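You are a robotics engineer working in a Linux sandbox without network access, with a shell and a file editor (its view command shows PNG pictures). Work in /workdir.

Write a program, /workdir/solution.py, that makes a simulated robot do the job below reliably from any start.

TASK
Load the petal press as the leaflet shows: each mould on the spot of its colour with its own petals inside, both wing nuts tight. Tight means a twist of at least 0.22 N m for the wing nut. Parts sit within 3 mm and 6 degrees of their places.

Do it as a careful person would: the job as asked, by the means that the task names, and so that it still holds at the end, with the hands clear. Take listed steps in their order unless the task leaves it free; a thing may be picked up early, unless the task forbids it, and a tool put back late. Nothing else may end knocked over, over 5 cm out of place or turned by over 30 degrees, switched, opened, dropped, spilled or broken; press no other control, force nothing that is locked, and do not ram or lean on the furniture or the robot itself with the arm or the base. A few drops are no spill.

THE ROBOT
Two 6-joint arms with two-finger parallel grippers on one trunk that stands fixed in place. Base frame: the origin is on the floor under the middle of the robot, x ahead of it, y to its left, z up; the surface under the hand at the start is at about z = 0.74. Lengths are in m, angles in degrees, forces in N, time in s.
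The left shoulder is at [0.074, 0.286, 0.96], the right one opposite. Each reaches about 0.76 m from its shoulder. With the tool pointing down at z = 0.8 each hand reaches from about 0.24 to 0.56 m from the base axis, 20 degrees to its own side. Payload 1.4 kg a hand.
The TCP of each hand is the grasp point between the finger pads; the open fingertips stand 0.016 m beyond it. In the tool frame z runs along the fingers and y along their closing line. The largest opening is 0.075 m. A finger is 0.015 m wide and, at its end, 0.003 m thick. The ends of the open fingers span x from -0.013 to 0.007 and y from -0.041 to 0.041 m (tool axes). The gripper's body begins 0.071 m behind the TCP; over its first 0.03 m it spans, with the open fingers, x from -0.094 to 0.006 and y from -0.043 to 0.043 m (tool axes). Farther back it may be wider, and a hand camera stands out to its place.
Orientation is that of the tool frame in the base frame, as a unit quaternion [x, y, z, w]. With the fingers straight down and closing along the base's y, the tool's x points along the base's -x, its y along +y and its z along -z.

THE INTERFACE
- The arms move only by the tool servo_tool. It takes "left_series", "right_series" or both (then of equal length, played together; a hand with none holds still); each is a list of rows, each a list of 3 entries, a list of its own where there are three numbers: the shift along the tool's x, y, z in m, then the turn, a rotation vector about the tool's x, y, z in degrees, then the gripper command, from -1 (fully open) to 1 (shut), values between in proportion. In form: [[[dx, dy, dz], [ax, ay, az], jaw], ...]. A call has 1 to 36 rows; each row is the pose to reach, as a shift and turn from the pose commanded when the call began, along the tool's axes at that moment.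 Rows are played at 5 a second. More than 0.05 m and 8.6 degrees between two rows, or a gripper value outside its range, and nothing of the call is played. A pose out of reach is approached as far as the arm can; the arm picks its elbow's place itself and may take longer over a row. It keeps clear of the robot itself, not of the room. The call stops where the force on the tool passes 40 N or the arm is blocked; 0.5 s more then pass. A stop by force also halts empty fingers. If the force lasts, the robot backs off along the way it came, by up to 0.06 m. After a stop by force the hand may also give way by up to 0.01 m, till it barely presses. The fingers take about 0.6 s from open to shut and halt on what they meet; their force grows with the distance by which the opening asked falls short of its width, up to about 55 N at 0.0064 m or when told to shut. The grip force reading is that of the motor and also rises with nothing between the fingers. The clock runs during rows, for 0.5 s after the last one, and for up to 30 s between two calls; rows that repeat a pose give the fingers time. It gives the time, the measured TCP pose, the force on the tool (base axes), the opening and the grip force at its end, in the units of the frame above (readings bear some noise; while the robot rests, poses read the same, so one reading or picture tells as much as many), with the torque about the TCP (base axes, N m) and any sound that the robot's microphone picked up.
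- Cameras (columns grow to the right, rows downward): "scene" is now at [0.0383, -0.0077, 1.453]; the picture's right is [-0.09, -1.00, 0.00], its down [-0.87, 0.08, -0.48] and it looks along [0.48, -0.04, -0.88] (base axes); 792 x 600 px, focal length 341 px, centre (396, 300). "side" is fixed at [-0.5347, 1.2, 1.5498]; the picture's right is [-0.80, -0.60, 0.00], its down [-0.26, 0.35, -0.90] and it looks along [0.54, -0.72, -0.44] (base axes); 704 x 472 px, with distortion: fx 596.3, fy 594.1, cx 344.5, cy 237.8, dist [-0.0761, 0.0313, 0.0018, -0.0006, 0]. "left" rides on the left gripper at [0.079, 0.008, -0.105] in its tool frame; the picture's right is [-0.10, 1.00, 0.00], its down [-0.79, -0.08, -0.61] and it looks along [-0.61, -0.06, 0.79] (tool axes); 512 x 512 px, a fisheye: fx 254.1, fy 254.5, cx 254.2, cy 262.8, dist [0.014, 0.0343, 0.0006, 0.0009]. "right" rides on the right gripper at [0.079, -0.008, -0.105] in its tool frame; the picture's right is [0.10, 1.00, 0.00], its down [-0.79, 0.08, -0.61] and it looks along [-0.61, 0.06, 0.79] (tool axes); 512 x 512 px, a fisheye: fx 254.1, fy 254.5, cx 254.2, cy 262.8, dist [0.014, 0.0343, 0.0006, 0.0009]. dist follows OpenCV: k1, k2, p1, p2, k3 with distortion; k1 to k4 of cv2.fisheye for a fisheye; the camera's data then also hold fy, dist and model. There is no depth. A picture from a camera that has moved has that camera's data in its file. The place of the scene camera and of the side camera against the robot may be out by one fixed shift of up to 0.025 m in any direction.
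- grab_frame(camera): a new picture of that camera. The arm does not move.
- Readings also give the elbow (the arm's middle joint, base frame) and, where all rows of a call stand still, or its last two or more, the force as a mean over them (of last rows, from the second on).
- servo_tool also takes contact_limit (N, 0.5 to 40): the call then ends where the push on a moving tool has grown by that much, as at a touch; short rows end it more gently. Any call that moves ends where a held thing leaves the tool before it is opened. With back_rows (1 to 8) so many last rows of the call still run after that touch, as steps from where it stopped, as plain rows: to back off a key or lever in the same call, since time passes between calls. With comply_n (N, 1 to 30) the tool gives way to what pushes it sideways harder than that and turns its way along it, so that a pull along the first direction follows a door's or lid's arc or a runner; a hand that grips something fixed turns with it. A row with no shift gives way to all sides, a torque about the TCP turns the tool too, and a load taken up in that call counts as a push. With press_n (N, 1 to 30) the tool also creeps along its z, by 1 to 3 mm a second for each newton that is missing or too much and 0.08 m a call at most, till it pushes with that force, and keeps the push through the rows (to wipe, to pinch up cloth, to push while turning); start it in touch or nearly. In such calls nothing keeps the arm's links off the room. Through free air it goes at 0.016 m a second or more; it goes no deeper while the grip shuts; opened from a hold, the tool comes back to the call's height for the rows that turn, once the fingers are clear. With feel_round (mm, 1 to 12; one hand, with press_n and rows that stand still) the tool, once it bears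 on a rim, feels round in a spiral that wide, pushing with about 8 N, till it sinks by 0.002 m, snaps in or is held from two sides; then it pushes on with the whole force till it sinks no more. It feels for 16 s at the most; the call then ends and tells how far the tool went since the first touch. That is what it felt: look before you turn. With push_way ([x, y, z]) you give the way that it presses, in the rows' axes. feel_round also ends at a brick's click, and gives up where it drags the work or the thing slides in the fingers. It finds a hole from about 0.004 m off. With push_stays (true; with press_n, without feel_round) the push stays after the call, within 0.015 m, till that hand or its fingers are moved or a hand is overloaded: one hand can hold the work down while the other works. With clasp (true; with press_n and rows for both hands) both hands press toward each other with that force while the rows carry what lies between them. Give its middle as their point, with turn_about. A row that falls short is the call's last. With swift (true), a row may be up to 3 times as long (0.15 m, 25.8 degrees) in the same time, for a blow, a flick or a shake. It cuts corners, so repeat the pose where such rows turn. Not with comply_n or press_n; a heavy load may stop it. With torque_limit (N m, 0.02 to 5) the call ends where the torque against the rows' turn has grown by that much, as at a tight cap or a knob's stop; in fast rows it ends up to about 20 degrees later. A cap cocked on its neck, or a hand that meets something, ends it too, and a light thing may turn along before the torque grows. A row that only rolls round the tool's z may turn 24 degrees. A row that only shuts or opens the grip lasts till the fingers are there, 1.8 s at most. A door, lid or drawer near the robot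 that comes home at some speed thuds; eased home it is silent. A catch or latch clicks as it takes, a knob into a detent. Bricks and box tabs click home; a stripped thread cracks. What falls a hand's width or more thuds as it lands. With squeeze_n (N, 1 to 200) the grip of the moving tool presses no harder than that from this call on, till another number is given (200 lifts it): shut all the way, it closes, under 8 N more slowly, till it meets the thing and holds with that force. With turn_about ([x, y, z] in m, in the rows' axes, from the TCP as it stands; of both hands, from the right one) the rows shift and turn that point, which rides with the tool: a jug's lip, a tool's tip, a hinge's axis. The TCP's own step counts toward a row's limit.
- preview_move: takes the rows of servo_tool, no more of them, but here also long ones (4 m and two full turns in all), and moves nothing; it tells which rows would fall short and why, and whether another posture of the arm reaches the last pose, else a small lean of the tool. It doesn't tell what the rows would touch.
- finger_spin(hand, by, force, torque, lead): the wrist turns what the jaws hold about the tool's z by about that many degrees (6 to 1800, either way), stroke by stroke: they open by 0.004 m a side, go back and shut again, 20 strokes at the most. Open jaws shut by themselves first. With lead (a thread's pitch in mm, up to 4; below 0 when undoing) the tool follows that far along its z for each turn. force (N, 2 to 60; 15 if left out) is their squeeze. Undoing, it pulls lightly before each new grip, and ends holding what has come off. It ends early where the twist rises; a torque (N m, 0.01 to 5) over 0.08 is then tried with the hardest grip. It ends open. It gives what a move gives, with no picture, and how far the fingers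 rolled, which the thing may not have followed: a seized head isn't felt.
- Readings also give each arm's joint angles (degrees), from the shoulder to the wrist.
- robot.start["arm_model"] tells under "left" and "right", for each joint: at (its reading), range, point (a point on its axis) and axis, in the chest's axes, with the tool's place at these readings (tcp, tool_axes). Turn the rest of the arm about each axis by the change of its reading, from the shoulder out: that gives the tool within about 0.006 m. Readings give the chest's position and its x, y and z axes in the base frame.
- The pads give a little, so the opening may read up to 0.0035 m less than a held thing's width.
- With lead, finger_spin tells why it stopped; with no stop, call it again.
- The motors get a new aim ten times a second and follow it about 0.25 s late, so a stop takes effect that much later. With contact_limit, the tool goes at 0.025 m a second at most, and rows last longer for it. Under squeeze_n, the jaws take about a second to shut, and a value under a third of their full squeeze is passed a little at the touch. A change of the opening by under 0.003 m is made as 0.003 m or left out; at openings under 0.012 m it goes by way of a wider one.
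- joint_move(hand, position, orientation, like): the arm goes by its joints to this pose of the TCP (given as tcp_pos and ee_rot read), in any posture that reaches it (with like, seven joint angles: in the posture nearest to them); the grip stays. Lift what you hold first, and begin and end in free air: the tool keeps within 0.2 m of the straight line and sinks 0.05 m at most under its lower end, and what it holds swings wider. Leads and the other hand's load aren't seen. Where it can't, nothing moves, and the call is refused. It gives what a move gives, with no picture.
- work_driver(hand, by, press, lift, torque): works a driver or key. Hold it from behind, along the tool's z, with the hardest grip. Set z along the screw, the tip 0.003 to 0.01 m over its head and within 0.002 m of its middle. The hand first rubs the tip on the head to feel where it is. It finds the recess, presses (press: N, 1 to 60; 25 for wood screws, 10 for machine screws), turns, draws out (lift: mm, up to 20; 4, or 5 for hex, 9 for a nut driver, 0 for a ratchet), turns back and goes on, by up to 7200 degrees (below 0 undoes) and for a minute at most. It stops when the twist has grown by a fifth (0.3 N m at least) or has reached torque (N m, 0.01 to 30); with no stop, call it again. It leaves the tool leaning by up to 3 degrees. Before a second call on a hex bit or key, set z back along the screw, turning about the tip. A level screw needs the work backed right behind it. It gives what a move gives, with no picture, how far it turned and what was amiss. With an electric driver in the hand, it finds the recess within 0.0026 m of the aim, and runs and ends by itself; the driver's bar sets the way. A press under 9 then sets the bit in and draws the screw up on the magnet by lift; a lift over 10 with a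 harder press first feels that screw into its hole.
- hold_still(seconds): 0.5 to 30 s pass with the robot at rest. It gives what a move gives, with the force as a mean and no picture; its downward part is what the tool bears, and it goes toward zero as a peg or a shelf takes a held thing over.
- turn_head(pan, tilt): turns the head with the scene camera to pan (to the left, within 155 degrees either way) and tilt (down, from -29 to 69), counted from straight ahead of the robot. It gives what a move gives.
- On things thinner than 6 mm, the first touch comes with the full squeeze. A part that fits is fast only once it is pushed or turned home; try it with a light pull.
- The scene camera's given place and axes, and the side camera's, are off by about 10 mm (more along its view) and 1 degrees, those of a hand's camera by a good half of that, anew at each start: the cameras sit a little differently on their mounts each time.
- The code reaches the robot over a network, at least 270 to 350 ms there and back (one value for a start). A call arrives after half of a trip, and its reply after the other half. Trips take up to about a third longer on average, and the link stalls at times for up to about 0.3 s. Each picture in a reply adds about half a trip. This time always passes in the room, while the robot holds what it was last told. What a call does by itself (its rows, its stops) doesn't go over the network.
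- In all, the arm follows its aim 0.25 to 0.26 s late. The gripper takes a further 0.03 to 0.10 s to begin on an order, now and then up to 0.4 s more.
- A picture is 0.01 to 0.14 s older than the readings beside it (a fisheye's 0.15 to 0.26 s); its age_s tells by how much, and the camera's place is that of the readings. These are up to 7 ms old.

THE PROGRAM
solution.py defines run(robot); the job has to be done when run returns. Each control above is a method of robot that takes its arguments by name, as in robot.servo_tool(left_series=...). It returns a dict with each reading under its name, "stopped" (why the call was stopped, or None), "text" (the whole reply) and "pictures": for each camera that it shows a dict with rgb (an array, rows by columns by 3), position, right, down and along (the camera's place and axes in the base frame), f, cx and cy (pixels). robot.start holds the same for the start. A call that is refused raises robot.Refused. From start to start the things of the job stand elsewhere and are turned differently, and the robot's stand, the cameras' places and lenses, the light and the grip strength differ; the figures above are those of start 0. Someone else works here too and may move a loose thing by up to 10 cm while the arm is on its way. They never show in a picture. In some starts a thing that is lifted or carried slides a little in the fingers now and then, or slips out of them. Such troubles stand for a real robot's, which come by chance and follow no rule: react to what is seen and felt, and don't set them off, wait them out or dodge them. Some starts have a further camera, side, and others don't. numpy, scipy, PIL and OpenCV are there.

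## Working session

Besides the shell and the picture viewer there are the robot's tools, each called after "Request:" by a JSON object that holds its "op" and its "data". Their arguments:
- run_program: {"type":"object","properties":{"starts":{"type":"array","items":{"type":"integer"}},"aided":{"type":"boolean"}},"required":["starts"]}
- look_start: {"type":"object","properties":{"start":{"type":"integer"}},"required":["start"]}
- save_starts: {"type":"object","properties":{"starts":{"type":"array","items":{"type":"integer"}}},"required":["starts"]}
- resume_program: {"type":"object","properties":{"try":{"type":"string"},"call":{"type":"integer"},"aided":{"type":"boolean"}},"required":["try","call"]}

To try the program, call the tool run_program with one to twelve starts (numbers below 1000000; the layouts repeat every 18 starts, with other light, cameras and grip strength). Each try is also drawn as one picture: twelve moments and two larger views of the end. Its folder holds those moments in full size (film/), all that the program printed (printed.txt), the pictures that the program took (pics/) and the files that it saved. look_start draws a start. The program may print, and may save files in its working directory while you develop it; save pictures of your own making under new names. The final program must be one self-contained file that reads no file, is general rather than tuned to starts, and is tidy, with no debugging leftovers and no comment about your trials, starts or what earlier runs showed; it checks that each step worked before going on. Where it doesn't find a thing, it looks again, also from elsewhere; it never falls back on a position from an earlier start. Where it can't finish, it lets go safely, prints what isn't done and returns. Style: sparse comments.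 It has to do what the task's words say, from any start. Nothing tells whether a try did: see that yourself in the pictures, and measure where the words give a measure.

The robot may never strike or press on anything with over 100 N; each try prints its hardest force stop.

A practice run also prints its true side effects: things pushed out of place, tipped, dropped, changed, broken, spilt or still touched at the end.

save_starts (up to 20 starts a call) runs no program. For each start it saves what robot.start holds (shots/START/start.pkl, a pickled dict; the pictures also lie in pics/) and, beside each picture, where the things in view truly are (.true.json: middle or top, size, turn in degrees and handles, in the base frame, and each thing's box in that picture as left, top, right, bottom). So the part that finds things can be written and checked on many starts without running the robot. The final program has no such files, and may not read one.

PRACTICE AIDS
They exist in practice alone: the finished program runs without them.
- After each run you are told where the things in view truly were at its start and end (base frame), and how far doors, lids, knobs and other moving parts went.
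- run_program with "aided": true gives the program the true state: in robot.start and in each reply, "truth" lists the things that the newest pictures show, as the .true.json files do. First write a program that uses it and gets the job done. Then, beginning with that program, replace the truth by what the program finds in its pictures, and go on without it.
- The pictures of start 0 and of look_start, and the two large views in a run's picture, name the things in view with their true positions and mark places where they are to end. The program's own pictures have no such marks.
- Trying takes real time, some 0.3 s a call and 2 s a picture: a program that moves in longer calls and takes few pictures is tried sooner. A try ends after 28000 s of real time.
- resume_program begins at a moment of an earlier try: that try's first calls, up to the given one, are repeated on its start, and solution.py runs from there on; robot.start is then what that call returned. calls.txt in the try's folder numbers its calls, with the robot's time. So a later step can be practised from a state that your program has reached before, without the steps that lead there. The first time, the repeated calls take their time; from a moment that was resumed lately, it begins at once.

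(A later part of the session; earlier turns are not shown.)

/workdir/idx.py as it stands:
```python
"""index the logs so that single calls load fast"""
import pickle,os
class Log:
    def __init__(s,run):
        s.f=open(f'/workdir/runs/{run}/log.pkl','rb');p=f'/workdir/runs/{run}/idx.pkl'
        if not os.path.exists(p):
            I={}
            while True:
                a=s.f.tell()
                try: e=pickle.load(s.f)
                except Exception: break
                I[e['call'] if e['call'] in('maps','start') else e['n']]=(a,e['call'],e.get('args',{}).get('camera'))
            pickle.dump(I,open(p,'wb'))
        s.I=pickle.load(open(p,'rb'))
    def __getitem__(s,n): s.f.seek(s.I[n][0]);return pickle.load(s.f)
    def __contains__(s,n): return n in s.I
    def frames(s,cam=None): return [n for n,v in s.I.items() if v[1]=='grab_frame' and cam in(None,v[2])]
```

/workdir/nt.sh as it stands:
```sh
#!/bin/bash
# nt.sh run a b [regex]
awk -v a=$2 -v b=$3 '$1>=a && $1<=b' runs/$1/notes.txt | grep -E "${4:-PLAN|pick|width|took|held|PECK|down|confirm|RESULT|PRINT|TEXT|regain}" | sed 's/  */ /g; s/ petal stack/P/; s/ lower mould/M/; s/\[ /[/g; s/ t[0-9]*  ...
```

```bash
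cd /workdir && cat src/find.py src/kin.py src/cam.py src/devhead.py src/devtail.py src/snap.py build.sh lv.py an41.py an42.py
```

```text
# ---------------------------------------------------------------- finding parts anywhere on the table

CELL = 2 * MM
CORNER = np.array([0.12, -0.78])
CELLS = (350, 730)
LEAST = {"petal": 0.44, "sleeve": 0.65, "washer": 0.62, "nut": 0.65}


def cell_of(P):
    index = np.clip(np.rint((P[..., :2] - CORNER) / CELL).astype(int), 0, np.array(CELLS) - 1)
    return index[..., 0], index[..., 1]


def disc(radius):
    return cv2.getStructuringElement(cv2.MORPH_ELLIPSE, (2 * round(radius / CELL) + 1,) * 2)


def opened(mask, radius):
    return cv2.morphologyEx(mask.astype(np.uint8), cv2.MORPH_OPEN, disc(radius)) > 0


def distance_from(mask):
    return cv2.distanceTransform((~mask).astype(np.uint8), cv2.DIST_L2, 5) * CELL


def solids(bodies):
    return [(b.shape, b.pose()) for b in bodies if b.known]


def in_view(view, shape, T, others):
    """The share of a part that is in the picture and not behind other things."""
    P = apply(T, shape.rows[::5, :3])
    free = view.lens.shows(view.pixels(P))
    if others:
        free &= cast(view.pose[:3, 3], P, others)[0] > 0.998
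    return free.mean()


def probes(body):
    """Groups of (points on the part in mm, paint, weight) that tell it from its surroundings; the first is central."""
    centre, paint = np.zeros((1, 2)), body.paint
    rim = np.r_[MOULD, (MOULD + np.roll(MOULD, 1, 0)) / 2]
    if body.kind == "base":
        spots = [(centre + (PITCH * (k - 1.5), 0), colour, 0.2) for k, colour in enumerate(PAIRS)]
        return [(centre, paint, 0.0), (grid((-136, -110, -50, 0, 50, 110, 136), (-35, 35)), paint, 1), *spots]
    if body.kind == "bar":
        return [(centre + (STUD, 0), "hole", 0.5), (centre - (STUD, 0), "hole", 0.5),
                (grid((-136, -110, -70, -25, 25, 70, 110, 136), (-8, 8)), "wood", 1)]
    if body.kind == "lid":
        return [(centre, paint, -0.3), (rim * 0.75, paint, 1), (rim * 1.4, paint, -0.7), (centre, PAIRS[paint], 0.3)]
    if body.kind == "lower":
        return [(centre, paint, 0.1), (rim * 0.75, paint, 1), (rim * 1.4, paint, -0.7),
                (circle(4, 0, 3, 4), PAIRS[paint], -1)]
    if body.kind == "petal":
        return [(centre, paint, 0.1), (PETALS[paint] * 0.8, paint, 1), (PETALS[paint] * 1.5, paint, -0.7)]
    inside, outside = {"sleeve": (5, 27), "washer": (8, 19), "nut": (6, 27)}[body.kind]
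    return [(centre, paint, 0.0), (circle(inside, n=8), paint, 1), (circle(outside, n=12), paint, -1),
            (circle(outside, n=12), "wood", 0.3)]


class Top:
    """A picture laid flat at some height over the table."""

    def __init__(self, view, level=TABLE + 12 * MM):
        self.view, self.level, self.eye, self.maps = view, level, view.pose[:3, 3].copy(), {}
        P = at(grid(*map(np.arange, CELLS)) * CELL + CORNER, self.level).reshape(*CELLS, 3)
        uv = view.lens.project(apply(inv(view.pose), P).astype(np.float32))
        self.points, self.shown = P, view.lens.shows(uv)
        self.hue = hue(sample(view.image, uv))

    def like(self, paint):
        if paint not in self.maps:
            light = self.hue[2]
            if paint == "hole":
                ring = disc(10 * MM) - np.pad(disc(8 * MM), 1)
                value = cv2.dilate(np.clip((cv2.erode(light, ring) - light) / 0.7, 0, 1), disc(6 * MM))
            elif paint == "black":
                value = np.clip((math.log(105) - light) / 0.3, 0, 1) * (1 - self.like("brass") * (light > math.log(70)))
            else:
                wanted, wood = hue(PAINTS[paint]), hue(PAINTS["wood"])
                apart = math.hypot(wanted[0] - wood[0], wanted[1] - wood[1])
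                off = np.hypot(self.hue[0] - wanted[0], self.hue[1] - wanted[1]) / max(0.16, 0.45 * apart)
                dim = (light - wanted[2]) / (0.75 if paint == "brass" else 0.55)
                value = 1 / (1 + np.square(np.square(off)) + np.square(np.square(dim)))
            self.maps[paint] = (value * self.shown).astype(np.float32)
        return self.maps[paint]

    def moved(self, P, z):
        """Points slid along their lines of sight to a height."""
        return self.eye + (P - self.eye) * (z - self.eye[2]) / (P[..., 2:] - self.eye[2])

    def covered(self, things):
        mask = np.zeros(CELLS, np.uint8)
        for shape, T in things:
            for _, corners, _ in shape.solids:
                P = apply(T, corners)
                if P[:, 2].max() < self.eye[2] - 0.01:
                    outline = np.stack(cell_of(self.moved(P, self.level))[::-1], -1)
                    cv2.fillConvexPoly(mask, cv2.convexHull(outline.astype(np.int32)), 1)
        return mask > 0

    def guesses(self, body, area, count):
        groups = probes(body)
        first = cv2.blur(self.like(groups[0][1]), ({"bar": 11, "lid": 19}.get(body.kind, 7),) * 2) * area
        if body.kind == "bar":
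            first *= first >= cv2.dilate(first, disc(10 * MM))
        else:
            first[1::2] = first[:, 1::2] = 0
        seeds = np.argwhere(first > 0.25)
        turns = {"base": 120, "bar": 360, "lid": 12, "lower": 12, "petal": 24}.get(body.kind, 1)
        yaws = np.arange(turns) * 2 * math.pi / turns
        R = rot_axis(2, yaws)[:, :2, :2]
        pad = 140
        flat_seeds = (seeds + pad) @ (CELLS[1] + 2 * pad, 1)
        score = np.zeros((len(seeds), turns), np.float32)
        for points, paint, weight in groups:
            like = np.pad(self.like(paint), pad).ravel()
            for p in (points - groups[0][0]) * MM / CELL:
                offset = np.rint(R @ p).astype(int) @ (CELLS[1] + 2 * pad, 1)
                score += weight / len(points) * like[flat_seeds[:, None] + offset]
        found = []
        while len(found) < count and score.size and score.max() > 0.25:
            i, k = np.unravel_index(score.argmax(), score.shape)
            xy = seeds[i] * CELL + CORNER - R[k] @ groups[0][0][0] * MM
            found.append((score[i, k] / sum(max(g[2], 0) for g in groups), np.r_[xy, self.level], yaws[k]))
            score[norm(seeds - seeds[i]) * CELL < 24 * MM] = 0
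        return [f for f in found if f[0] > found[0][0] - 0.3]

    def find(self, body, area, others, floors):
        """The best match of a part as (score, pose); it may lie on the given floors or on other things."""
        best = (0.0, None)
        for colour, P, yaw in self.guesses(body, area, 4):
            reach = cast(self.eye, P[None], others)[0][0] if others else np.inf
            under = self.eye[2] + (P - self.eye)[2] * reach
            for floor in floors + [under] * (TABLE < float(under) < TABLE + 0.07):
                x, y, _ = self.moved(P, floor + HEIGHT[body.kind] * MM * (0.5 if body.kind == "sleeve" else 0.8))
                fit, T = best_turn(self.view, body, flat(x, y, floor, yaw), others)
                shown = min(1, in_view(self.view, body.shape, T, others) + 0.15)
                best = max(best, ((0.7 * fit + 0.3 * colour) * shown, T), key=lambda b: b[0])
        return best


def snap(view, shape, T, others, reach, swing):
    """Slides and turns a level part until its edges meet the picture's."""
    pixel = norm(view.pose[:3, 3] - T[:3, 3]) / view.lens.f[0]
    score = 0.0
    for step in (max(1.6 * pixel, reach / 4), 0.6 * pixel):
        edges = view.edges([(shape, T)], others, np.clip(shape.radius / pixel / 9, 1, 10))
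        if len(edges) < 10:
            return 0.0, T
        turn = max(step / shape.radius, swing / 4)
        trials = grid(span(reach, step), span(reach, step), [0], [0], [0], span(swing, turn))
        fits = view.sweep(edges, [T], T[:3, 3], trials, max(1.2, 0.9 * step / pixel))
        score, x = fits.max(), trials[fits.argmax()]
        T = pose(rot(x[3:]) @ T[:3, :3], T[:3, 3] + x[:3])
        reach, swing = min(reach, step), min(swing, turn)
    return score, T


def best_turn(view, body, T, others):
    turns, swing = {"base": (1, 3), "bar": (1, 1.5), "lid": (8, 22), "lower": (8, 22), "petal": (6, 25),
                    "nut": (6, 15)}.get(body.kind, (1, 0))
    period, reach = math.pi if body.kind == "nut" else 2 * math.pi, 7 * MM * (body.seat is None)
    return max((snap(view, body.shape, T @ flat(0, 0, 0, period * k / turns), others, reach, swing * DEG)
                for k in range(turns)), key=lambda s: s[0])
import math
from collections import namedtuple

import cv2
import numpy as np
from scipy.ndimage import maximum_filter1d, minimum_filter1d
from scipy.spatial import ConvexHull
from scipy.spatial.transform import Rotation

MM = 0.001
DEG = math.pi / 180
TABLE = 0.74
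UP = np.array([0.0, 0.0, 1.0])
DOWN = np.diag([-1.0, 1.0, -1.0])


# ---------------------------------------------------------------- geometry

def rot(v):
    return cv2.Rodrigues(np.array(v, float).reshape(3))[0]


def rotvec(R):
    return Rotation.from_matrix(R).as_rotvec()


def rot_axis(k, a):
    a = np.asarray(a, float)
    R = np.zeros(a.shape + (3, 3))
    i, j = (k + 1) % 3, (k + 2) % 3
    R[..., k, k] = 1
    R[..., i, i] = R[..., j, j] = np.cos(a)
    R[..., j, i] = np.sin(a)
    R[..., i, j] = -R[..., j, i]
    return R


def pose(R=np.eye(3), p=(0, 0, 0)):
    p = np.asarray(p, float)
    T = np.zeros(np.broadcast_shapes(R.shape[:-2], p.shape[:-1]) + (4, 4))
    T[..., :3, :3], T[..., :3, 3], T[..., 3, 3] = R, p, 1
    return T


def flat(x, y, z, yaw=0.0):
    return pose(rot_axis(2, yaw), (x, y, z))


def inv(T):
    R = np.swapaxes(T[..., :3, :3], -1, -2)
    return pose(R, -(R @ T[..., :3, 3:])[..., 0])


def apply(T, P):
    return np.asarray(P, float) @ T[:3, :3].T + T[:3, 3]


def apply_each(T, P):
    return P @ np.swapaxes(T[:, :3, :3], 1, 2) + T[:, None, :3, 3]


def shifted(T, d):
    T = T.copy()
    T[..., :3, 3] += d
    return T


def raised(T, height):
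    return shifted(T, np.multiply.outer(height, UP))


def turned(T, point, angle):
    return flat(*point, angle) @ flat(*-point) @ T


def yaw_of(T):
    return math.atan2(T[1, 0] - T[0, 1], T[0, 0] + T[1, 1])


def tilt_of(T):
    return math.acos(np.clip(T[2, 2], -1, 1))


def wrap(a, period=2 * math.pi):
    return (a + period / 2) % period - period / 2


def norm(v):
    return np.linalg.norm(v, axis=-1)


def unit(v):
    return v / np.maximum(norm(v), 1e-12)[..., None]


def twist(x):
    return pose(rot(x[3:6]), x[:3])


def untwist(T):
    return np.r_[T[:3, 3], rotvec(T[:3, :3])]


class Chain:
    """Closed-form kinematics; the left arm's readings are mirrored onto the right arm's convention."""
    HUB, UPPER, FORE, CRANK, WRIST = 0.02, 0.264, 0.245, 0.06, 0.074
    HAND = np.array([0.044, 0.0, 0.1663])
    ALIGN = np.array([[0, 0, 1.0], [0, 1, 0], [-1, 0, 0]])
    LOW = np.radians([-140, -88, 27, -88, -88, -118])
    HIGH = np.radians([140, 118, 175, 88, 88, 118])

    def __init__(self, side):
        self.side = side
        self.root = np.array([0.06, 0.3 * side, 0.96])

    def joints(self, reading):
        q = np.radians(np.array(reading)[[0, 1, 3, 4, 5, 6]] - [0, 0, 0, 0, 90, 0])
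        return q * [-self.side, 1, 1, 1, -self.side, -self.side]

    def reading(self, q):
        angles = np.degrees(q * [-self.side, 1, 1, 1, -self.side, -self.side]) + [0, 0, 0, 0, 90, 0]
        return np.insert(angles, 2, 0).tolist()

    def frames(self, q):
        A = rot_axis(2, q[0])
        B = A @ rot_axis(1, q[1] + q[2] - math.pi / 2)
        C = B @ rot_axis(1, q[3])
        R = C @ rot_axis(2, -q[4]) @ rot_axis(0, q[5]) @ self.ALIGN
        shoulder = self.root + self.HUB * A[:, 0]
        elbow = shoulder + self.UPPER * (A[:, 0] * math.sin(q[1]) + UP * math.cos(q[1]))
        pitch = elbow + B @ (self.FORE, 0, self.CRANK)
        wrist = pitch + self.WRIST * C[:, 0]
        points = np.array([self.root, shoulder, elbow, pitch, wrist, wrist])
        axes = np.array([UP, A[:, 1], A[:, 1], A[:, 1], -C[:, 2], R[:, 2]])
        return pose(R, wrist + R @ self.HAND), points, axes

    def fk(self, q):
        return self.frames(q)[0]

    def jacobian(self, q):
        T, points, axes = self.frames(q)
        return np.c_[np.cross(axes, T[:3, 3] - points), axes].T

    def ik(self, T):
        """Joint angles for tool poses, and the least margin to a limit (below 0: out of reach)."""
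        R = T[..., :3, :3]
        w = T[..., :3, 3] - R @ self.HAND - self.root
        swing = np.arctan2(w[..., 1], w[..., 0])
        M = rot_axis(2, -swing) @ R @ self.ALIGN.T
        pitch = np.arctan2(-M[..., 2, 0], M[..., 0, 0])
        sway = -np.arcsin(np.clip(M[..., 1, 0], -1, 1))
        roll = np.arctan2(-M[..., 1, 2], M[..., 1, 1])
        r = np.hypot(w[..., 0], w[..., 1]) - self.HUB - self.WRIST * np.cos(pitch)
        h = w[..., 2] + self.WRIST * np.sin(pitch)
        fore = math.hypot(self.FORE, self.CRANK)
        c = (r * r + h * h - self.UPPER ** 2 - fore ** 2) / (2 * self.UPPER * fore)
        bend = np.arccos(np.clip(c, -1, 1))
        lift = np.arctan2(r, h) - np.arctan2(fore * np.sin(bend), self.UPPER + fore * np.cos(bend))
        elbow = bend + math.atan2(self.CRANK, self.FORE)
        q = np.stack([swing, lift, elbow, pitch - lift - elbow + math.pi / 2, sway, roll], -1)
        return q, self.margin(q)

    def margin(self, q):
        return np.minimum(q - self.LOW, self.HIGH - q).min(-1)

    def wrist(self, T):
        """The frame of the wrist's motor for tool poses; the motor stands out along its x."""
        centre = T[..., :3, 3] - T[..., :3, :3] @ self.HAND
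        side = unit(np.cross(UP, centre - self.root))
        out = unit(np.cross(T[..., :3, 2], side))
        return pose(np.stack([out, side, np.cross(out, side)], -1), centre)


class Lens:
    def __init__(self, picture):
        self.f = np.array([picture["f"], picture.get("fy", picture["f"])])
        self.c = np.array([picture["cx"], picture["cy"]]) - 0.5
        self.k = np.array(picture["dist"]) if picture.get("model") == "fisheye" else None
        self.size = np.array(picture["rgb"].shape[1::-1])

    def bent(self, t):
        s = t * t
        return t * (1 + s * (self.k[0] + s * (self.k[1] + s * (self.k[2] + s * self.k[3]))))

    def project(self, P):
        if self.k is None:
            return P[..., :2] / np.maximum(P[..., 2:], 1e-3) * self.f + self.c
        r = np.sqrt(P[..., 0] ** 2 + P[..., 1] ** 2) + 1e-9
        return P[..., :2] * (self.bent(np.arctan2(r, P[..., 2])) / r)[..., None] * self.f + self.c

    def rays(self, uv):
        xy = (np.asarray(uv, float) - self.c) / self.f
        r = norm(xy)[..., None] + 1e-9
        grid = np.linspace(0, 1.6, 400)
        t = np.arctan(r) if self.k is None else np.interp(r, self.bent(grid), grid)
        return np.concatenate([xy / r * np.sin(t), np.cos(t)], -1)

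    def slopes(self, P):
        uv = self.project(P)
        return uv, np.stack([(self.project(P + 1e-6 * e) - uv) * 1e6 for e in np.eye(3)], -1)

    def shows(self, uv, border=4):
        inside = ((uv > border) & (uv < self.size - 1 - border)).all(-1)
        return inside if self.k is None else inside & (norm((uv - self.c) / self.f) < 1.10)


def camera_pose(picture):
    u, _, vt = np.linalg.svd(np.array([picture["right"], picture["down"], picture["along"]]).T)
    return pose(u @ vt, picture["position"])
import os
os.environ['OPENBLAS_NUM_THREADS']='1'

cv2.setNumThreads(0)
class Logged:
    def __init__(s,r): s.r=r;s.start=r.start;s.Refused=r.Refused;s.n=0;s.t=0;s.f=open('log.pkl','wb');s.txt=open('notes.txt','w');s.bench=None;s.maps=False;s.put(dict(call='start',reply=dict(r.start)))
    def put(s,e): pickle.dump(dict(e,n=s.n),s.f);s.f.flush()
    def __getattr__(s,name):
        def call(**k):
            if s.t>CAP: raise SystemError('time cap')
            B=s.bench;st=pickle.dumps(snapshot(B))
            if not s.maps and B.mapped is not None: s.maps=True;s.put(dict(call='maps',maps={a:getattr(B,a) for a in('table','whole_table','from_edge','from_tall','wall','mapped')}))
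            try: r=getattr(s.r,name)(**k)
            except s.Refused as e: note('REFUSED',name,e);raise
            s.n+=1;s.t=r.get('t',s.t);e=dict(r)
            e['pictures']={c:dict(p,rgb=cv2.imencode('.png',p['rgb'],[cv2.IMWRITE_PNG_COMPRESSION,1])[1]) for c,p in (r.get('pictures') or {}).items()}
            s.put(dict(call=name,args=k,reply=e,state=st))
            extra=[l for l in r['text'].split('\n') if not l.startswith(('t:','left_','right_','chest','head pan','left joints allow','right joints allow'))]
            if extra and name!='grab_frame': note('TEXT',name,extra)
            return r
        return call
LOG=None;CAP=2400
def note(*a): print('%d t%.0f'%(LOG.n,LOG.t),*[round(float(x),2) if isinstance(x,(float,np.floating)) else np.array(x) if isinstance(x,tuple) else x for x in a],file=LOG.txt,flush=True)
def record(*a): pass
import builtins
def print(*a,**k):
    if 'file' in k: builtins.print(*a,**k)
    else: note('PRINT',*a)
def run(robot):
    global LOG
    LOG=Logged(robot);t0=time.time();job=Job(LOG);LOG.bench=job.bench
    try: main(job)
    except Exception: note(traceback.format_exc());builtins.print(traceback.format_exc()[-600:])
    builtins.print('real',round(time.time()-t0),'cpu',round(time.process_time()),'calls',LOG.n)
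def main(job): job.work()

import pickle, time, traceback
np.set_printoptions(precision=1,suppress=True,linewidth=200)
def show(T): return '(%.1f %.1f %.1f y%.1f t%.1f)'%(T[0,3]/MM,T[1,3]/MM,(T[2,3]-TABLE*(T[2,3]>.5))/MM,yaw_of(T)/DEG,tilt_of(T)/DEG)
def snapshot(B):
    N=B.world.nodes
    def enc(v): return ('node',N.index(v)) if isinstance(v,(Body,Arm)) else v
    skip=('world','shape','robot','chain','fingers','screens','at')
    return dict(P=B.world.P,nodes=[{k:enc(v) for k,v in n.__dict__.items() if k not in skip and not(k=='reply' and v.get('pictures'))} for n in N])
def restore(B,S,maps):
    N=B.world.nodes;B.world.P=S['P'].copy();B.__dict__.update(maps)
    for n,d in zip(N,S['nodes']):
        for k,v in d.items(): setattr(n,k,N[v[1]] if isinstance(v,tuple) and v and isinstance(v[0],str) and v[0]=='node' else v.copy() if isinstance(v,np.ndarray) else v)
def readlog(f):
    L=[]
    with open(f,'rb') as h:
        while True:
            try: L.append(pickle.load(h))
            except Exception: return L
#!/bin/bash
cd /workdir/src
M="kin.py cam.py shape.py view.py parts.py world.py find.py arm.py bench.py plan.py job.py"
cat devhead.py $M snap.py devtail.py "$@" > ../solution.py
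python -c "import ast;ast.parse(open('/workdir/solution.py').read())"
"""lv.py run n1 n2 ... [o] [c=x0,y0,x1,y1] [s=scale] [k=cols] : pictures of a log (o: overlay of the state after it)"""
from dev import *
import dev
exec(open('/workdir/src/snap.py').read())
class Fake:
    def grab_frame(self,camera): return dict(pictures={camera:self.pic})
from idx import Log
def opening(run):
    L=Log(run);R=Fake();R.start=L['start']['reply'];job=Job(R);R.job=job
    return L,R,job.bench,L['maps']['maps'] if 'maps' in L else {}
def state(L,B,maps,n):
    while 'state' not in L[n]: n+=1
    restore(B,pickle.loads(L[n]['state']),maps)
def notes(run,word): return [(int(l.split()[0]),l.strip()) for l in open(f'/workdir/runs/{run}/notes.txt') if word in l and l[0].isdigit()]
def runs(k): return sorted([r.split('/')[-1] for r in glob.glob(f'/workdir/runs/{k}_*')],key=lambda r:int(r.split('start')[1]))
def pic(e):
    c,p=list(e['reply']['pictures'].items())[0];return c,dict(p,rgb=cv2.imdecode(p['rgb'],1))
if __name__=='__main__':
    A=sys.argv[2:];O=dict(a.split('=') for a in A if '=' in a);L,R,B,maps=opening(sys.argv[1]);ims=[]
    crop=eval(O.get('c','110,130,400,390'));s=int(O.get('s',2))
    for n in [int(a) for a in A if a.isdigit()]:
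        while L[n]['call']!='grab_frame': n+=1
        c,p=pic(L[n]);v=View(p)
        if 'o' in A and n+1 in L:
            restore(B,pickle.loads(L[n+1]['state']),maps);a=B.arms[c=='right'];v.pose=(B.head if c=='scene' else a.camera).pose()
            m=draw(v,solids(B.parts),[] if c=='scene' else [(sh,nd.pose()) for sh,nd in a.screens],s,crop)
        else:
            m=cv2.resize((255*np.clip(p['rgb'][crop[1]:crop[3],crop[0]:crop[2],::-1]/255,0,1)**float(O.get('g',.8))).astype('uint8'),None,fx=s,fy=s,interpolation=cv2.INTER_CUBIC)
        m=np.ascontiguousarray(m);cv2.putText(m,'%d %s'%(n,c),(5,18),0,0.6,(0,255,255),2);ims.append(m)
    mont(ims,O.get('f','a.png'),int(O.get('k',min(3,len(ims)))),1,flip=False)
from lv import *
import dev
dev.note=lambda *a:None
np.set_printoptions(precision=1,suppress=True,linewidth=200)
ims=[]
for run in runs(sys.argv[1]):
    L,R,B,maps=opening(run)
    for n,l in notes(run,'petal stack'):
        w=l.split()
        if w[2] not in('PECK','RESULT'): continue
        state(L,B,maps,n+1);k=list(PAIRS.values()).index(w[3]);m,p=B.lowers[k],B.petals[k]
        x=untwist(inv(m.pose()@flat(0,HOLLOW[p.paint]*MM,.012))@p.pose())
        if w[2]=='PECK': print('%s(%.1f %.1f %.0f z%.1f)'%('\n%s %d %s '%(run[9:],n,w[3][:3]) if w[6]=='0' else '',x[0]/MM,x[1]/MM,x[5]/DEG,x[2]/MM),end='')
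        else: print(' =>',w[7],x[:3]/MM,'mould',R.job.offset(m,m.seat)[:3]/MM,end='')
from lv import *
N=dict(pink='cosmos',red='rose',orange='poppy',purple='lily')
def truth(L,n):
    t=L[n]['reply'].get('truth') or [];t=t['things'] if isinstance(t,dict) else t
    return {x['name']:x for x in t}
if __name__=='__main__':
  L=opening('012_start13')[0]
  for k,v in truth(L,5).items(): print(k,v.get('size'),v.get('foot_top_z'),end='; ')
  print()
  for run,c,ns in(('012_start13','purple',range(228,352)),('012_start12','pink',range(186,336)),('012_start2','orange',range(230,270))):
    L=opening(run)[0];last=None
    for n in ns:
        if L[n]['call']!='grab_frame': continue
        t=truth(L,n).get(N[c]+' petal stack')
        if t:
            s=(t['centre'],t.get('yaw'),t.get('tilt'),t.get('foot_top_z'))
            if s!=last and t['centre'][2]<.779: print(run[9:],n,*s)
            last=s
```

View /workdir/start0/pics/000_scene.png

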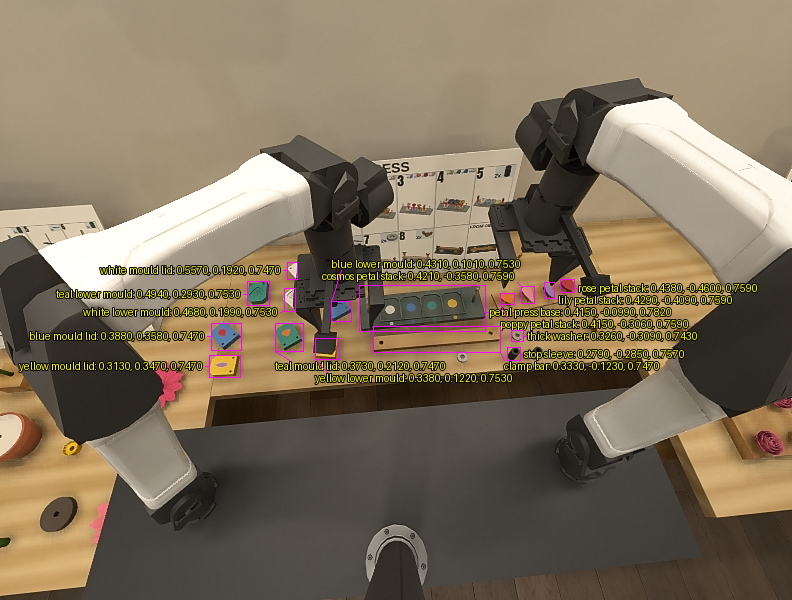

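```bash
cd /workdir && python an41.py 012; echo; ./nt.sh 012_start12 1 2000 'WRENCH|LIMIT|twist|TWISTED|PRINT|THREAD' 170 | tail -n 90
```

```text
1 123 pur (1.2 -2.6 -0 z4.2)(1.6 1.5 0 z4.0)(0.5 -1.4 0 z4.5) => True [ 0.5 -0.7 -0.5] mould [-0.3  0.5  0.5]
2 240 ora (-1.1 2.1 -0 z5.0)(-0.4 0.1 -0 z4.6)
2 290 red (0.4 1.7 -0 z4.7)(-0.5 0.1 -0 z4.2)(-0.3 0.0 -0 z3.4) => False [-0.8  0.7  4.5] mould [-0.2  0.3  0.5]
2 341 red (-0.2 -0.1 -0 z1.8) => True [ 0.1  0.1 -0.1] mould [-0.2  0.3  0.5]
2 452 pur (0.9 -0.0 -0 z2.3)(-0.9 -0.3 0 z3.8)(0.6 0.2 0 z3.4) => True [ 0.3 -0.6 -0.8] mould [-0.4  0.7  0.8]
2 504 pin (-0.7 3.3 -1 z3.5)(-1.7 -0.8 -0 z1.5)(1.1 1.9 -0 z5.0)(-0.8 -0.6 -0 z1.9) => True [ 0.1  0.2 -0.7] mould [-0.2 -0.3  0.7]
4 138 pur (0.7 -0.4 -0 z2.0)(-1.9 1.3 0 z2.5)(-0.0 -0.2 -0 z1.4) => True [ 0.1  0.1 -0.8] mould [-0.1 -0.5  0.5]
4 164 red (-0.5 0.3 0 z3.2)(-0.1 -0.3 0 z2.0) => True [-0.1 -0.2 -0.7] mould [-0.1  0.   0.6]
4 189 ora (0.8 -0.3 0 z1.3) => True [ 0.6  0.4 -0.3] mould [-0.  -0.2  0.5]
4 210 pin (-0.3 -0.2 0 z2.4)(2.1 -0.8 0 z3.3)(-0.3 1.7 0 z3.4)(-0.4 1.0 0 z3.4) => False [-0.2  1.8  3.7] mould [-0.4 -0.4  0.7]
4 248 pin (-0.1 1.8 0 z3.7)(-0.8 0.2 0 z3.0)(-0.7 0.5 0 z2.8) => False [-1.   0.5  3.3] mould [-0.5 -0.4  0.7]
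4 302 pin (2.3 0.5 0 z5.3)(0.1 1.3 0 z5.3)(1.0 0.7 0 z5.0) => False [0.2 0.5 3.4] mould [-0.4 -0.5  0.7]
4 340 pin (1.0 -1.6 0 z4.0)(-0.7 0.0 -2 z4.9)(1.2 2.1 1 z5.4)(-1.2 0.9 1 z5.7)(0.1 1.8 -0 z5.3) => False [0.3 1.6 5.9] mould [-0.4 -0.5  0.8]
4 380 pin (2.0 2.4 0 z5.8)(0.2 -0.1 -0 z5.1)(2.2 1.3 0 z5.1)(-2.0 -2.4 1 z6.4)(0.2 0.8 0 z5.7) => False [0.2 0.8 6.3] mould [-0.3 -0.5  0.8]
7 217 ora (-0.1 0.7 0 z2.9)(2.4 -0.3 -0 z3.1)(0.3 -0.2 0 z1.6) => True [ 0.2 -0.2 -0.7] mould [-0.3  0.   0.7]
7 249 pur (0.3 -0.2 0 z0.2) => True [ 0.3  0.3 -0.6] mould [-0.5 -0.1  0.7]
7 273 red (-1.3 2.9 0 z4.7)(0.7 1.4 -0 z3.4)(-0.8 0.1 0 z4.1)(0.6 1.3 -0 z3.6) => True [ 0.4  0.7 -0.8] mould [-0.4 -0.8  0.8]
7 306 pin (-0.4 1.7 0 z3.7)(0.5 0.7 0 z1.7) => True [ 0.4  0.6 -0.7] mould [-0.2  0.1  0.8]
12 138 red (-0.7 0.9 0 z3.2)(1.5 1.6 -0 z2.9)(-1.7 0.9 0 z3.2)(1.2 0.2 -0 z2.3) => True [ 0.8  0.1 -0.5] mould [-0.2 -0.5  0.2]
12 171 pur (-0.0 -0.3 -0 z1.3) => True [-0.3 -0.2 -0.6] mould [0.4 0.1 0.6]
12 192 pin (1.4 1.2 -0 z4.0)(-1.5 -0.7 0 z4.4)(0.6 2.2 -0 z4.3)(-1.5 0.1 0 z3.8)(-0.9 1.8 0 z3.9)(-0.2 0.4 0 z4.1) => False [-0.1  0.   4.6] mould [-0.1 -0.5  0.8]
12 236 pin (1.9 2.6 -0 z6.1)(2.2 0.5 0 z5.7)(-1.6 -0.2 0 z6.4)(-0.1 2.3 0 z6.4)(2.3 0.3 -1 z6.3)(-2.6 1.1 1 z6.0)(-0.5 -1.4 -0 z6.0)(-0.4 0.4 -0 z5.5) => False [-0.5  0.5  5.1] mould [ 0.1 -0.6  1. ]
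12 301 pin (0.5 2.0 -0 z3.5)(-1.3 -1.6 -0 z4.1)(-0.5 3.0 -0 z4.5)(-0.4 -0.7 1 z4.3) => False [ 0.3 -1.4  5. ] mould [ 0.1 -0.5  1. ]
12 333 pin (0.0 1.2 -0 z0.9) => True [ 0.2  0.8 -0.9] mould [ 0.1 -0.4  0.8]
12 351 ora (-0.0 2.7 0 z4.2)(-1.6 0.3 0 z4.1)(-0.7 -0.5 -0 z2.1) => True [ 0.3  0.9 -0.3] mould [ 0.5 -0.7  0.5]
13 195 red (0.2 0.4 -0 z2.0)(-1.0 -2.4 -0 z3.4)(0.9 1.3 -0 z3.3)(-0.8 0.1 -0 z4.0) => True [ 0.2 -0.6 -0.4] mould [-0.4  0.5  0.3]
13 230 pur (0.4 2.1 -0 z4.9)(-1.6 0.2 -0 z4.3)(-1.6 -2.8 -0 z4.2)(-0.9 -1.4 0 z4.1) => True [-0.8 -0.4 -0.3] mould [0.5 0.5 0.6]
13 260 ora (-1.3 3.4 0 z4.2)(-2.9 -2.7 1 z4.4)(0.1 1.1 0 z3.2)(1.0 -0.6 0 z0.6)(-1.8 -0.7 0 z4.0) => False [-1.8 -0.7  3.9] mould [0.5 0.3 0.6]
215 PRINT pinkP is not seated
267 PRINT pinkP is not seated
279 PRINT the grip on pinkP failed
316 PRINT pinkP is not seated
675 THREAD 5.87
700 THREAD 7.36
703 WRENCH right 15.0 -77.5 112.5
705 TWISTED 0.0 (124.2 -0.0 76.2 y60.4 t0.0) slip 0.48 0.69 (377.4 -107.6 -0.1 y-93.9 t0.4)
712 TWISTED 53.97 (124.2 -0.1 75.9 y6.1 t0.0) slip -0.17 0.62 (378.2 -108.1 -0.1 y-93.9 t0.4)
719 TWISTED 179.52 (124.2 -0.1 75.4 y-175.1 t0.0) slip -1.59 0.65 (378.4 -108.0 -0.1 y-93.8 t0.4)
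726 TWISTED 178.52 (124.2 -0.1 74.5 y5.1 t0.0) slip -1.27 0.67 (378.8 -108.2 -0.1 y-93.8 t0.4)
733 TWISTED 178.65 (124.2 -0.1 73.9 y-176.2 t0.0) slip -2.42 0.73 (378.7 -108.0 -0.1 y-93.7 t0.4)
740 TWISTED 177.31 (124.2 -0.1 73.2 y5.1 t0.0) slip -1.38 0.73 (378.9 -108.2 -0.1 y-93.7 t0.4)
750 TWISTED 178.92 (124.2 -0.1 72.6 y-175.6 t0.0) slip -1.69 0.73 (379.1 -108.2 -0.1 y-93.6 t0.4)
757 TWISTED 178.22 (124.2 -0.1 72.0 y4.3 t0.0) slip -1.83 0.73 (379.1 -107.9 -0.1 y-93.6 t0.4)
764 TWISTED 177.91 (124.2 -0.1 71.5 y-176.1 t0.0) slip -2.46 0.69 (379.0 -107.7 -0.1 y-93.5 t0.4)
771 TWISTED 177.28 (124.2 -0.1 70.9 y4.0 t0.0) slip -2.48 0.72 (379.3 -108.2 -0.2 y-93.5 t0.4)
778 TWISTED 177.9 (124.3 -0.1 70.3 y-176.0 t0.0) slip -1.92 0.61 (379.2 -107.9 -0.2 y-93.5 t0.4)
785 TWISTED 177.72 (124.2 -0.1 69.7 y4.1 t0.0) slip -2.11 0.7 (379.3 -108.0 -0.2 y-93.5 t0.4)
792 TWISTED 178.0 (124.2 -0.1 69.5 y-176.3 t0.0) slip -2.32 0.6 (379.2 -108.2 -0.2 y-93.5 t0.4)
797 LIMIT 108.95 [-0.06, 0.15, -0.23]
798 twist 109.57 [-0. 0.4 0.4 -0.8 0.7 2.2] [-0.16, -0.01, 0.15] [0.5, 0.0, 3.1] 14.8
799 twist 111.58 [-0.3 0.7 -0.6 0.5 0.7 2.4] [-0.04, -0.06, 0.37] [-4.9, -1.7, 1.1] 14.8
800 twist 113.76 [-0.2 0.7 -0.7 0.7 0.8 2.9] [-0.11, -0.07, 0.36] [-3.9, 0.1, 1.7] 14.8
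801 twist 116.08 [-0.3 0.8 -0.7 0.8 0.6 2.8] [-0.05, -0.07, 0.37] [-3.9, -2.8, 1.6] 14.8
802 twist 117.95 [-0.3 0.9 -0.8 1. 0.9 3.6] [-0.18, -0.03, 0.52] [-3.5, -1.4, 1.9] 14.8
803 twist 120.17 [-0.3 0.9 -0.9 1.1 0.8 3.7] [-0.12, 0.05, 0.45] [-2.8, -1.6, 1.6] 14.8
805 TWISTED 119.89 (124.2 0.0 69.3 y96.1 t0.0) slip 32.22 0.77 (378.8 -108.1 -0.1 y-93.5 t0.4)
806 WRENCH left 15.0 -137.5 52.5
809 TWISTED 0.0 (-124.2 -0.0 75.9 y75.7 t0.0) slip 0.25 0.66 (378.2 -107.2 -0.1 y-93.4 t0.4)
816 TWISTED 129.43 (-124.2 -0.0 75.5 y-55.6 t0.0) slip -2.02 0.77 (378.0 -106.7 -0.1 y-93.6 t0.4)
829 TWISTED 178.06 (-124.2 -0.0 75.0 y125.3 t0.0) slip -1.64 0.76 (377.8 -106.4 -0.2 y-93.5 t0.4)
839 TWISTED 179.09 (-124.2 -0.0 74.5 y-54.7 t0.0) slip -0.94 0.79 (377.5 -106.5 -0.2 y-93.5 t0.4)
849 TWISTED 178.9 (-124.2 -0.0 73.9 y125.3 t0.0) slip -1.34 0.75 (377.4 -106.8 -0.2 y-93.4 t0.4)
862 TWISTED 179.08 (-124.2 -0.0 73.3 y-55.8 t0.0) slip -2.1 0.83 (377.4 -106.7 -0.2 y-93.3 t0.4)
872 TWISTED 178.14 (-124.2 -0.0 72.8 y124.6 t0.0) slip -1.43 0.71 (377.5 -106.7 -0.2 y-93.2 t0.4)
882 TWISTED 178.28 (-124.2 0.0 72.1 y-55.4 t0.0) slip -1.98 0.78 (377.5 -106.9 -0.2 y-93.2 t0.4)
892 TWISTED 178.29 (-124.2 -0.0 71.5 y125.3 t0.0) slip -0.92 0.79 (377.5 -106.7 -0.2 y-93.1 t0.4)
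899 TWISTED 179.54 (-124.2 0.0 70.9 y-56.7 t0.0) slip -2.65 0.8 (377.6 -106.9 -0.2 y-93.1 t0.4)
909 TWISTED 177.3 (-124.2 -0.0 70.3 y124.4 t0.0) slip -1.54 0.76 (377.9 -106.6 -0.2 y-93.1 t0.4)
919 TWISTED 178.36 (-124.2 -0.0 69.8 y-56.2 t0.0) slip -2.15 0.82 (377.8 -106.8 -0.2 y-93.0 t0.4)
926 TWISTED 177.32 (-124.2 -0.0 69.4 y128.1 t0.0) slip 1.7 0.76 (377.7 -106.8 -0.2 y-93.0 t0.4)
931 LIMIT 39.16 [0.09, -0.01, -0.14]
932 twist 40.25 [-0.1 -0.5 0.7 -0.7 0.9 1.9] [0.09, 0.09, 0.12] [2.9, -2.9, -0.7] 14.8
933 twist 41.24 [0. -0.8 0.9 -1.1 1. 3.1] [-0.03, -0.06, 0.23] [1.7, -3.2, -1.5] 14.8
934 twist 43.61 [-0.2 -0.8 0.9 -1.1 0.9 3.4] [-0.12, -0.19, 0.38] [-0.6, -1.3, -0.4] 14.8
935 twist 45.55 [-0. -0.8 0.8 -1. 1. 3.7] [-0.05, -0.23, 0.46] [-0.8, -0.1, -1.3] 14.8
936 twist 48.23 [-0.1 -0.7 0.7 -0.9 1. 3.7] [-0.19, -0.22, 0.42] [2.7, -3.5, 0.3] 14.8
937 twist 50.1 [0. -0.7 0.6 -0.8 1. 4.1] [-0.1, -0.2, 0.51] [3.7, -4.5, 0.4] 14.8
938 twist 52.44 [-0.2 -0.7 0.6 -0.8 1. 4.4] [-0.29, -0.17, 0.53] [-4.6, 4.2, -2.2] 14.8
940 TWISTED 51.91 (-124.1 0.0 69.6 y108.2 t0.0) slip 31.98 0.78 (377.4 -107.1 -0.2 y-92.8 t0.4)
943 PRINT The press is loaded and tight.
```

```bash
cd /workdir && python lv.py 012_start4 204 208 210 221 225 228 c=140,150,370,350 s=3 k=3 && ./nt.sh 012_start4 195 230 'PLAN|pick|took|held|PECK|RESULT|width|confirm' 190
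```

```text
198 pick pinkP off [0.4 -2.3 0.3] [0.2 0.1 -0.1] support 0.74
201 pick pinkP off [-0.2 0.2 -0.6] [-0. 0.1 -0.1] support 0.69
202 width 41.5 42.0 8.5
203 took pinkP [-1. 0.2 17.6] 0.69
206 held pinkP [3. -0.4 17.7] 0.64 [-1. 0.3 17.8]
210 PECK pinkP 0 0.39 [-0.7 -0.6 3.1] [-0.1 0.2 -0.1] 1.0 [-1. 0.3 17.5]
214 PECK pinkP 1 -0.54 [1.7 -1.2 4. ] [-0.1 0. -0.1] 1.0 [-1. 0.3 17.5]
218 PECK pinkP 2 -0.6 [-0.7 1.3 4.1] [0.3 0.5 -0. ] 1.0 [-1. 0.3 17.5]
222 PECK pinkP 3 -0.66 [-0.7 0.6 4.2] [0.3 0.4 0.1] 1.0 [-1.1 0.3 17.5]
225 confirm pinkP 0.27 0.74 [-2.2 0.1 1.1 -0. -0.2 0.3]
225 RESULT pinkP True False [-0.6 1.3 4.4] [0.7 1.3 2.7] support 0.86 0.27
227 PLAN pinkP right 15 24.0 2.6 True (395.2 -34.5 31.9 y-86.0 t2.3) (393.5 -35.2 27.4 y-89.1 t0.2)
```

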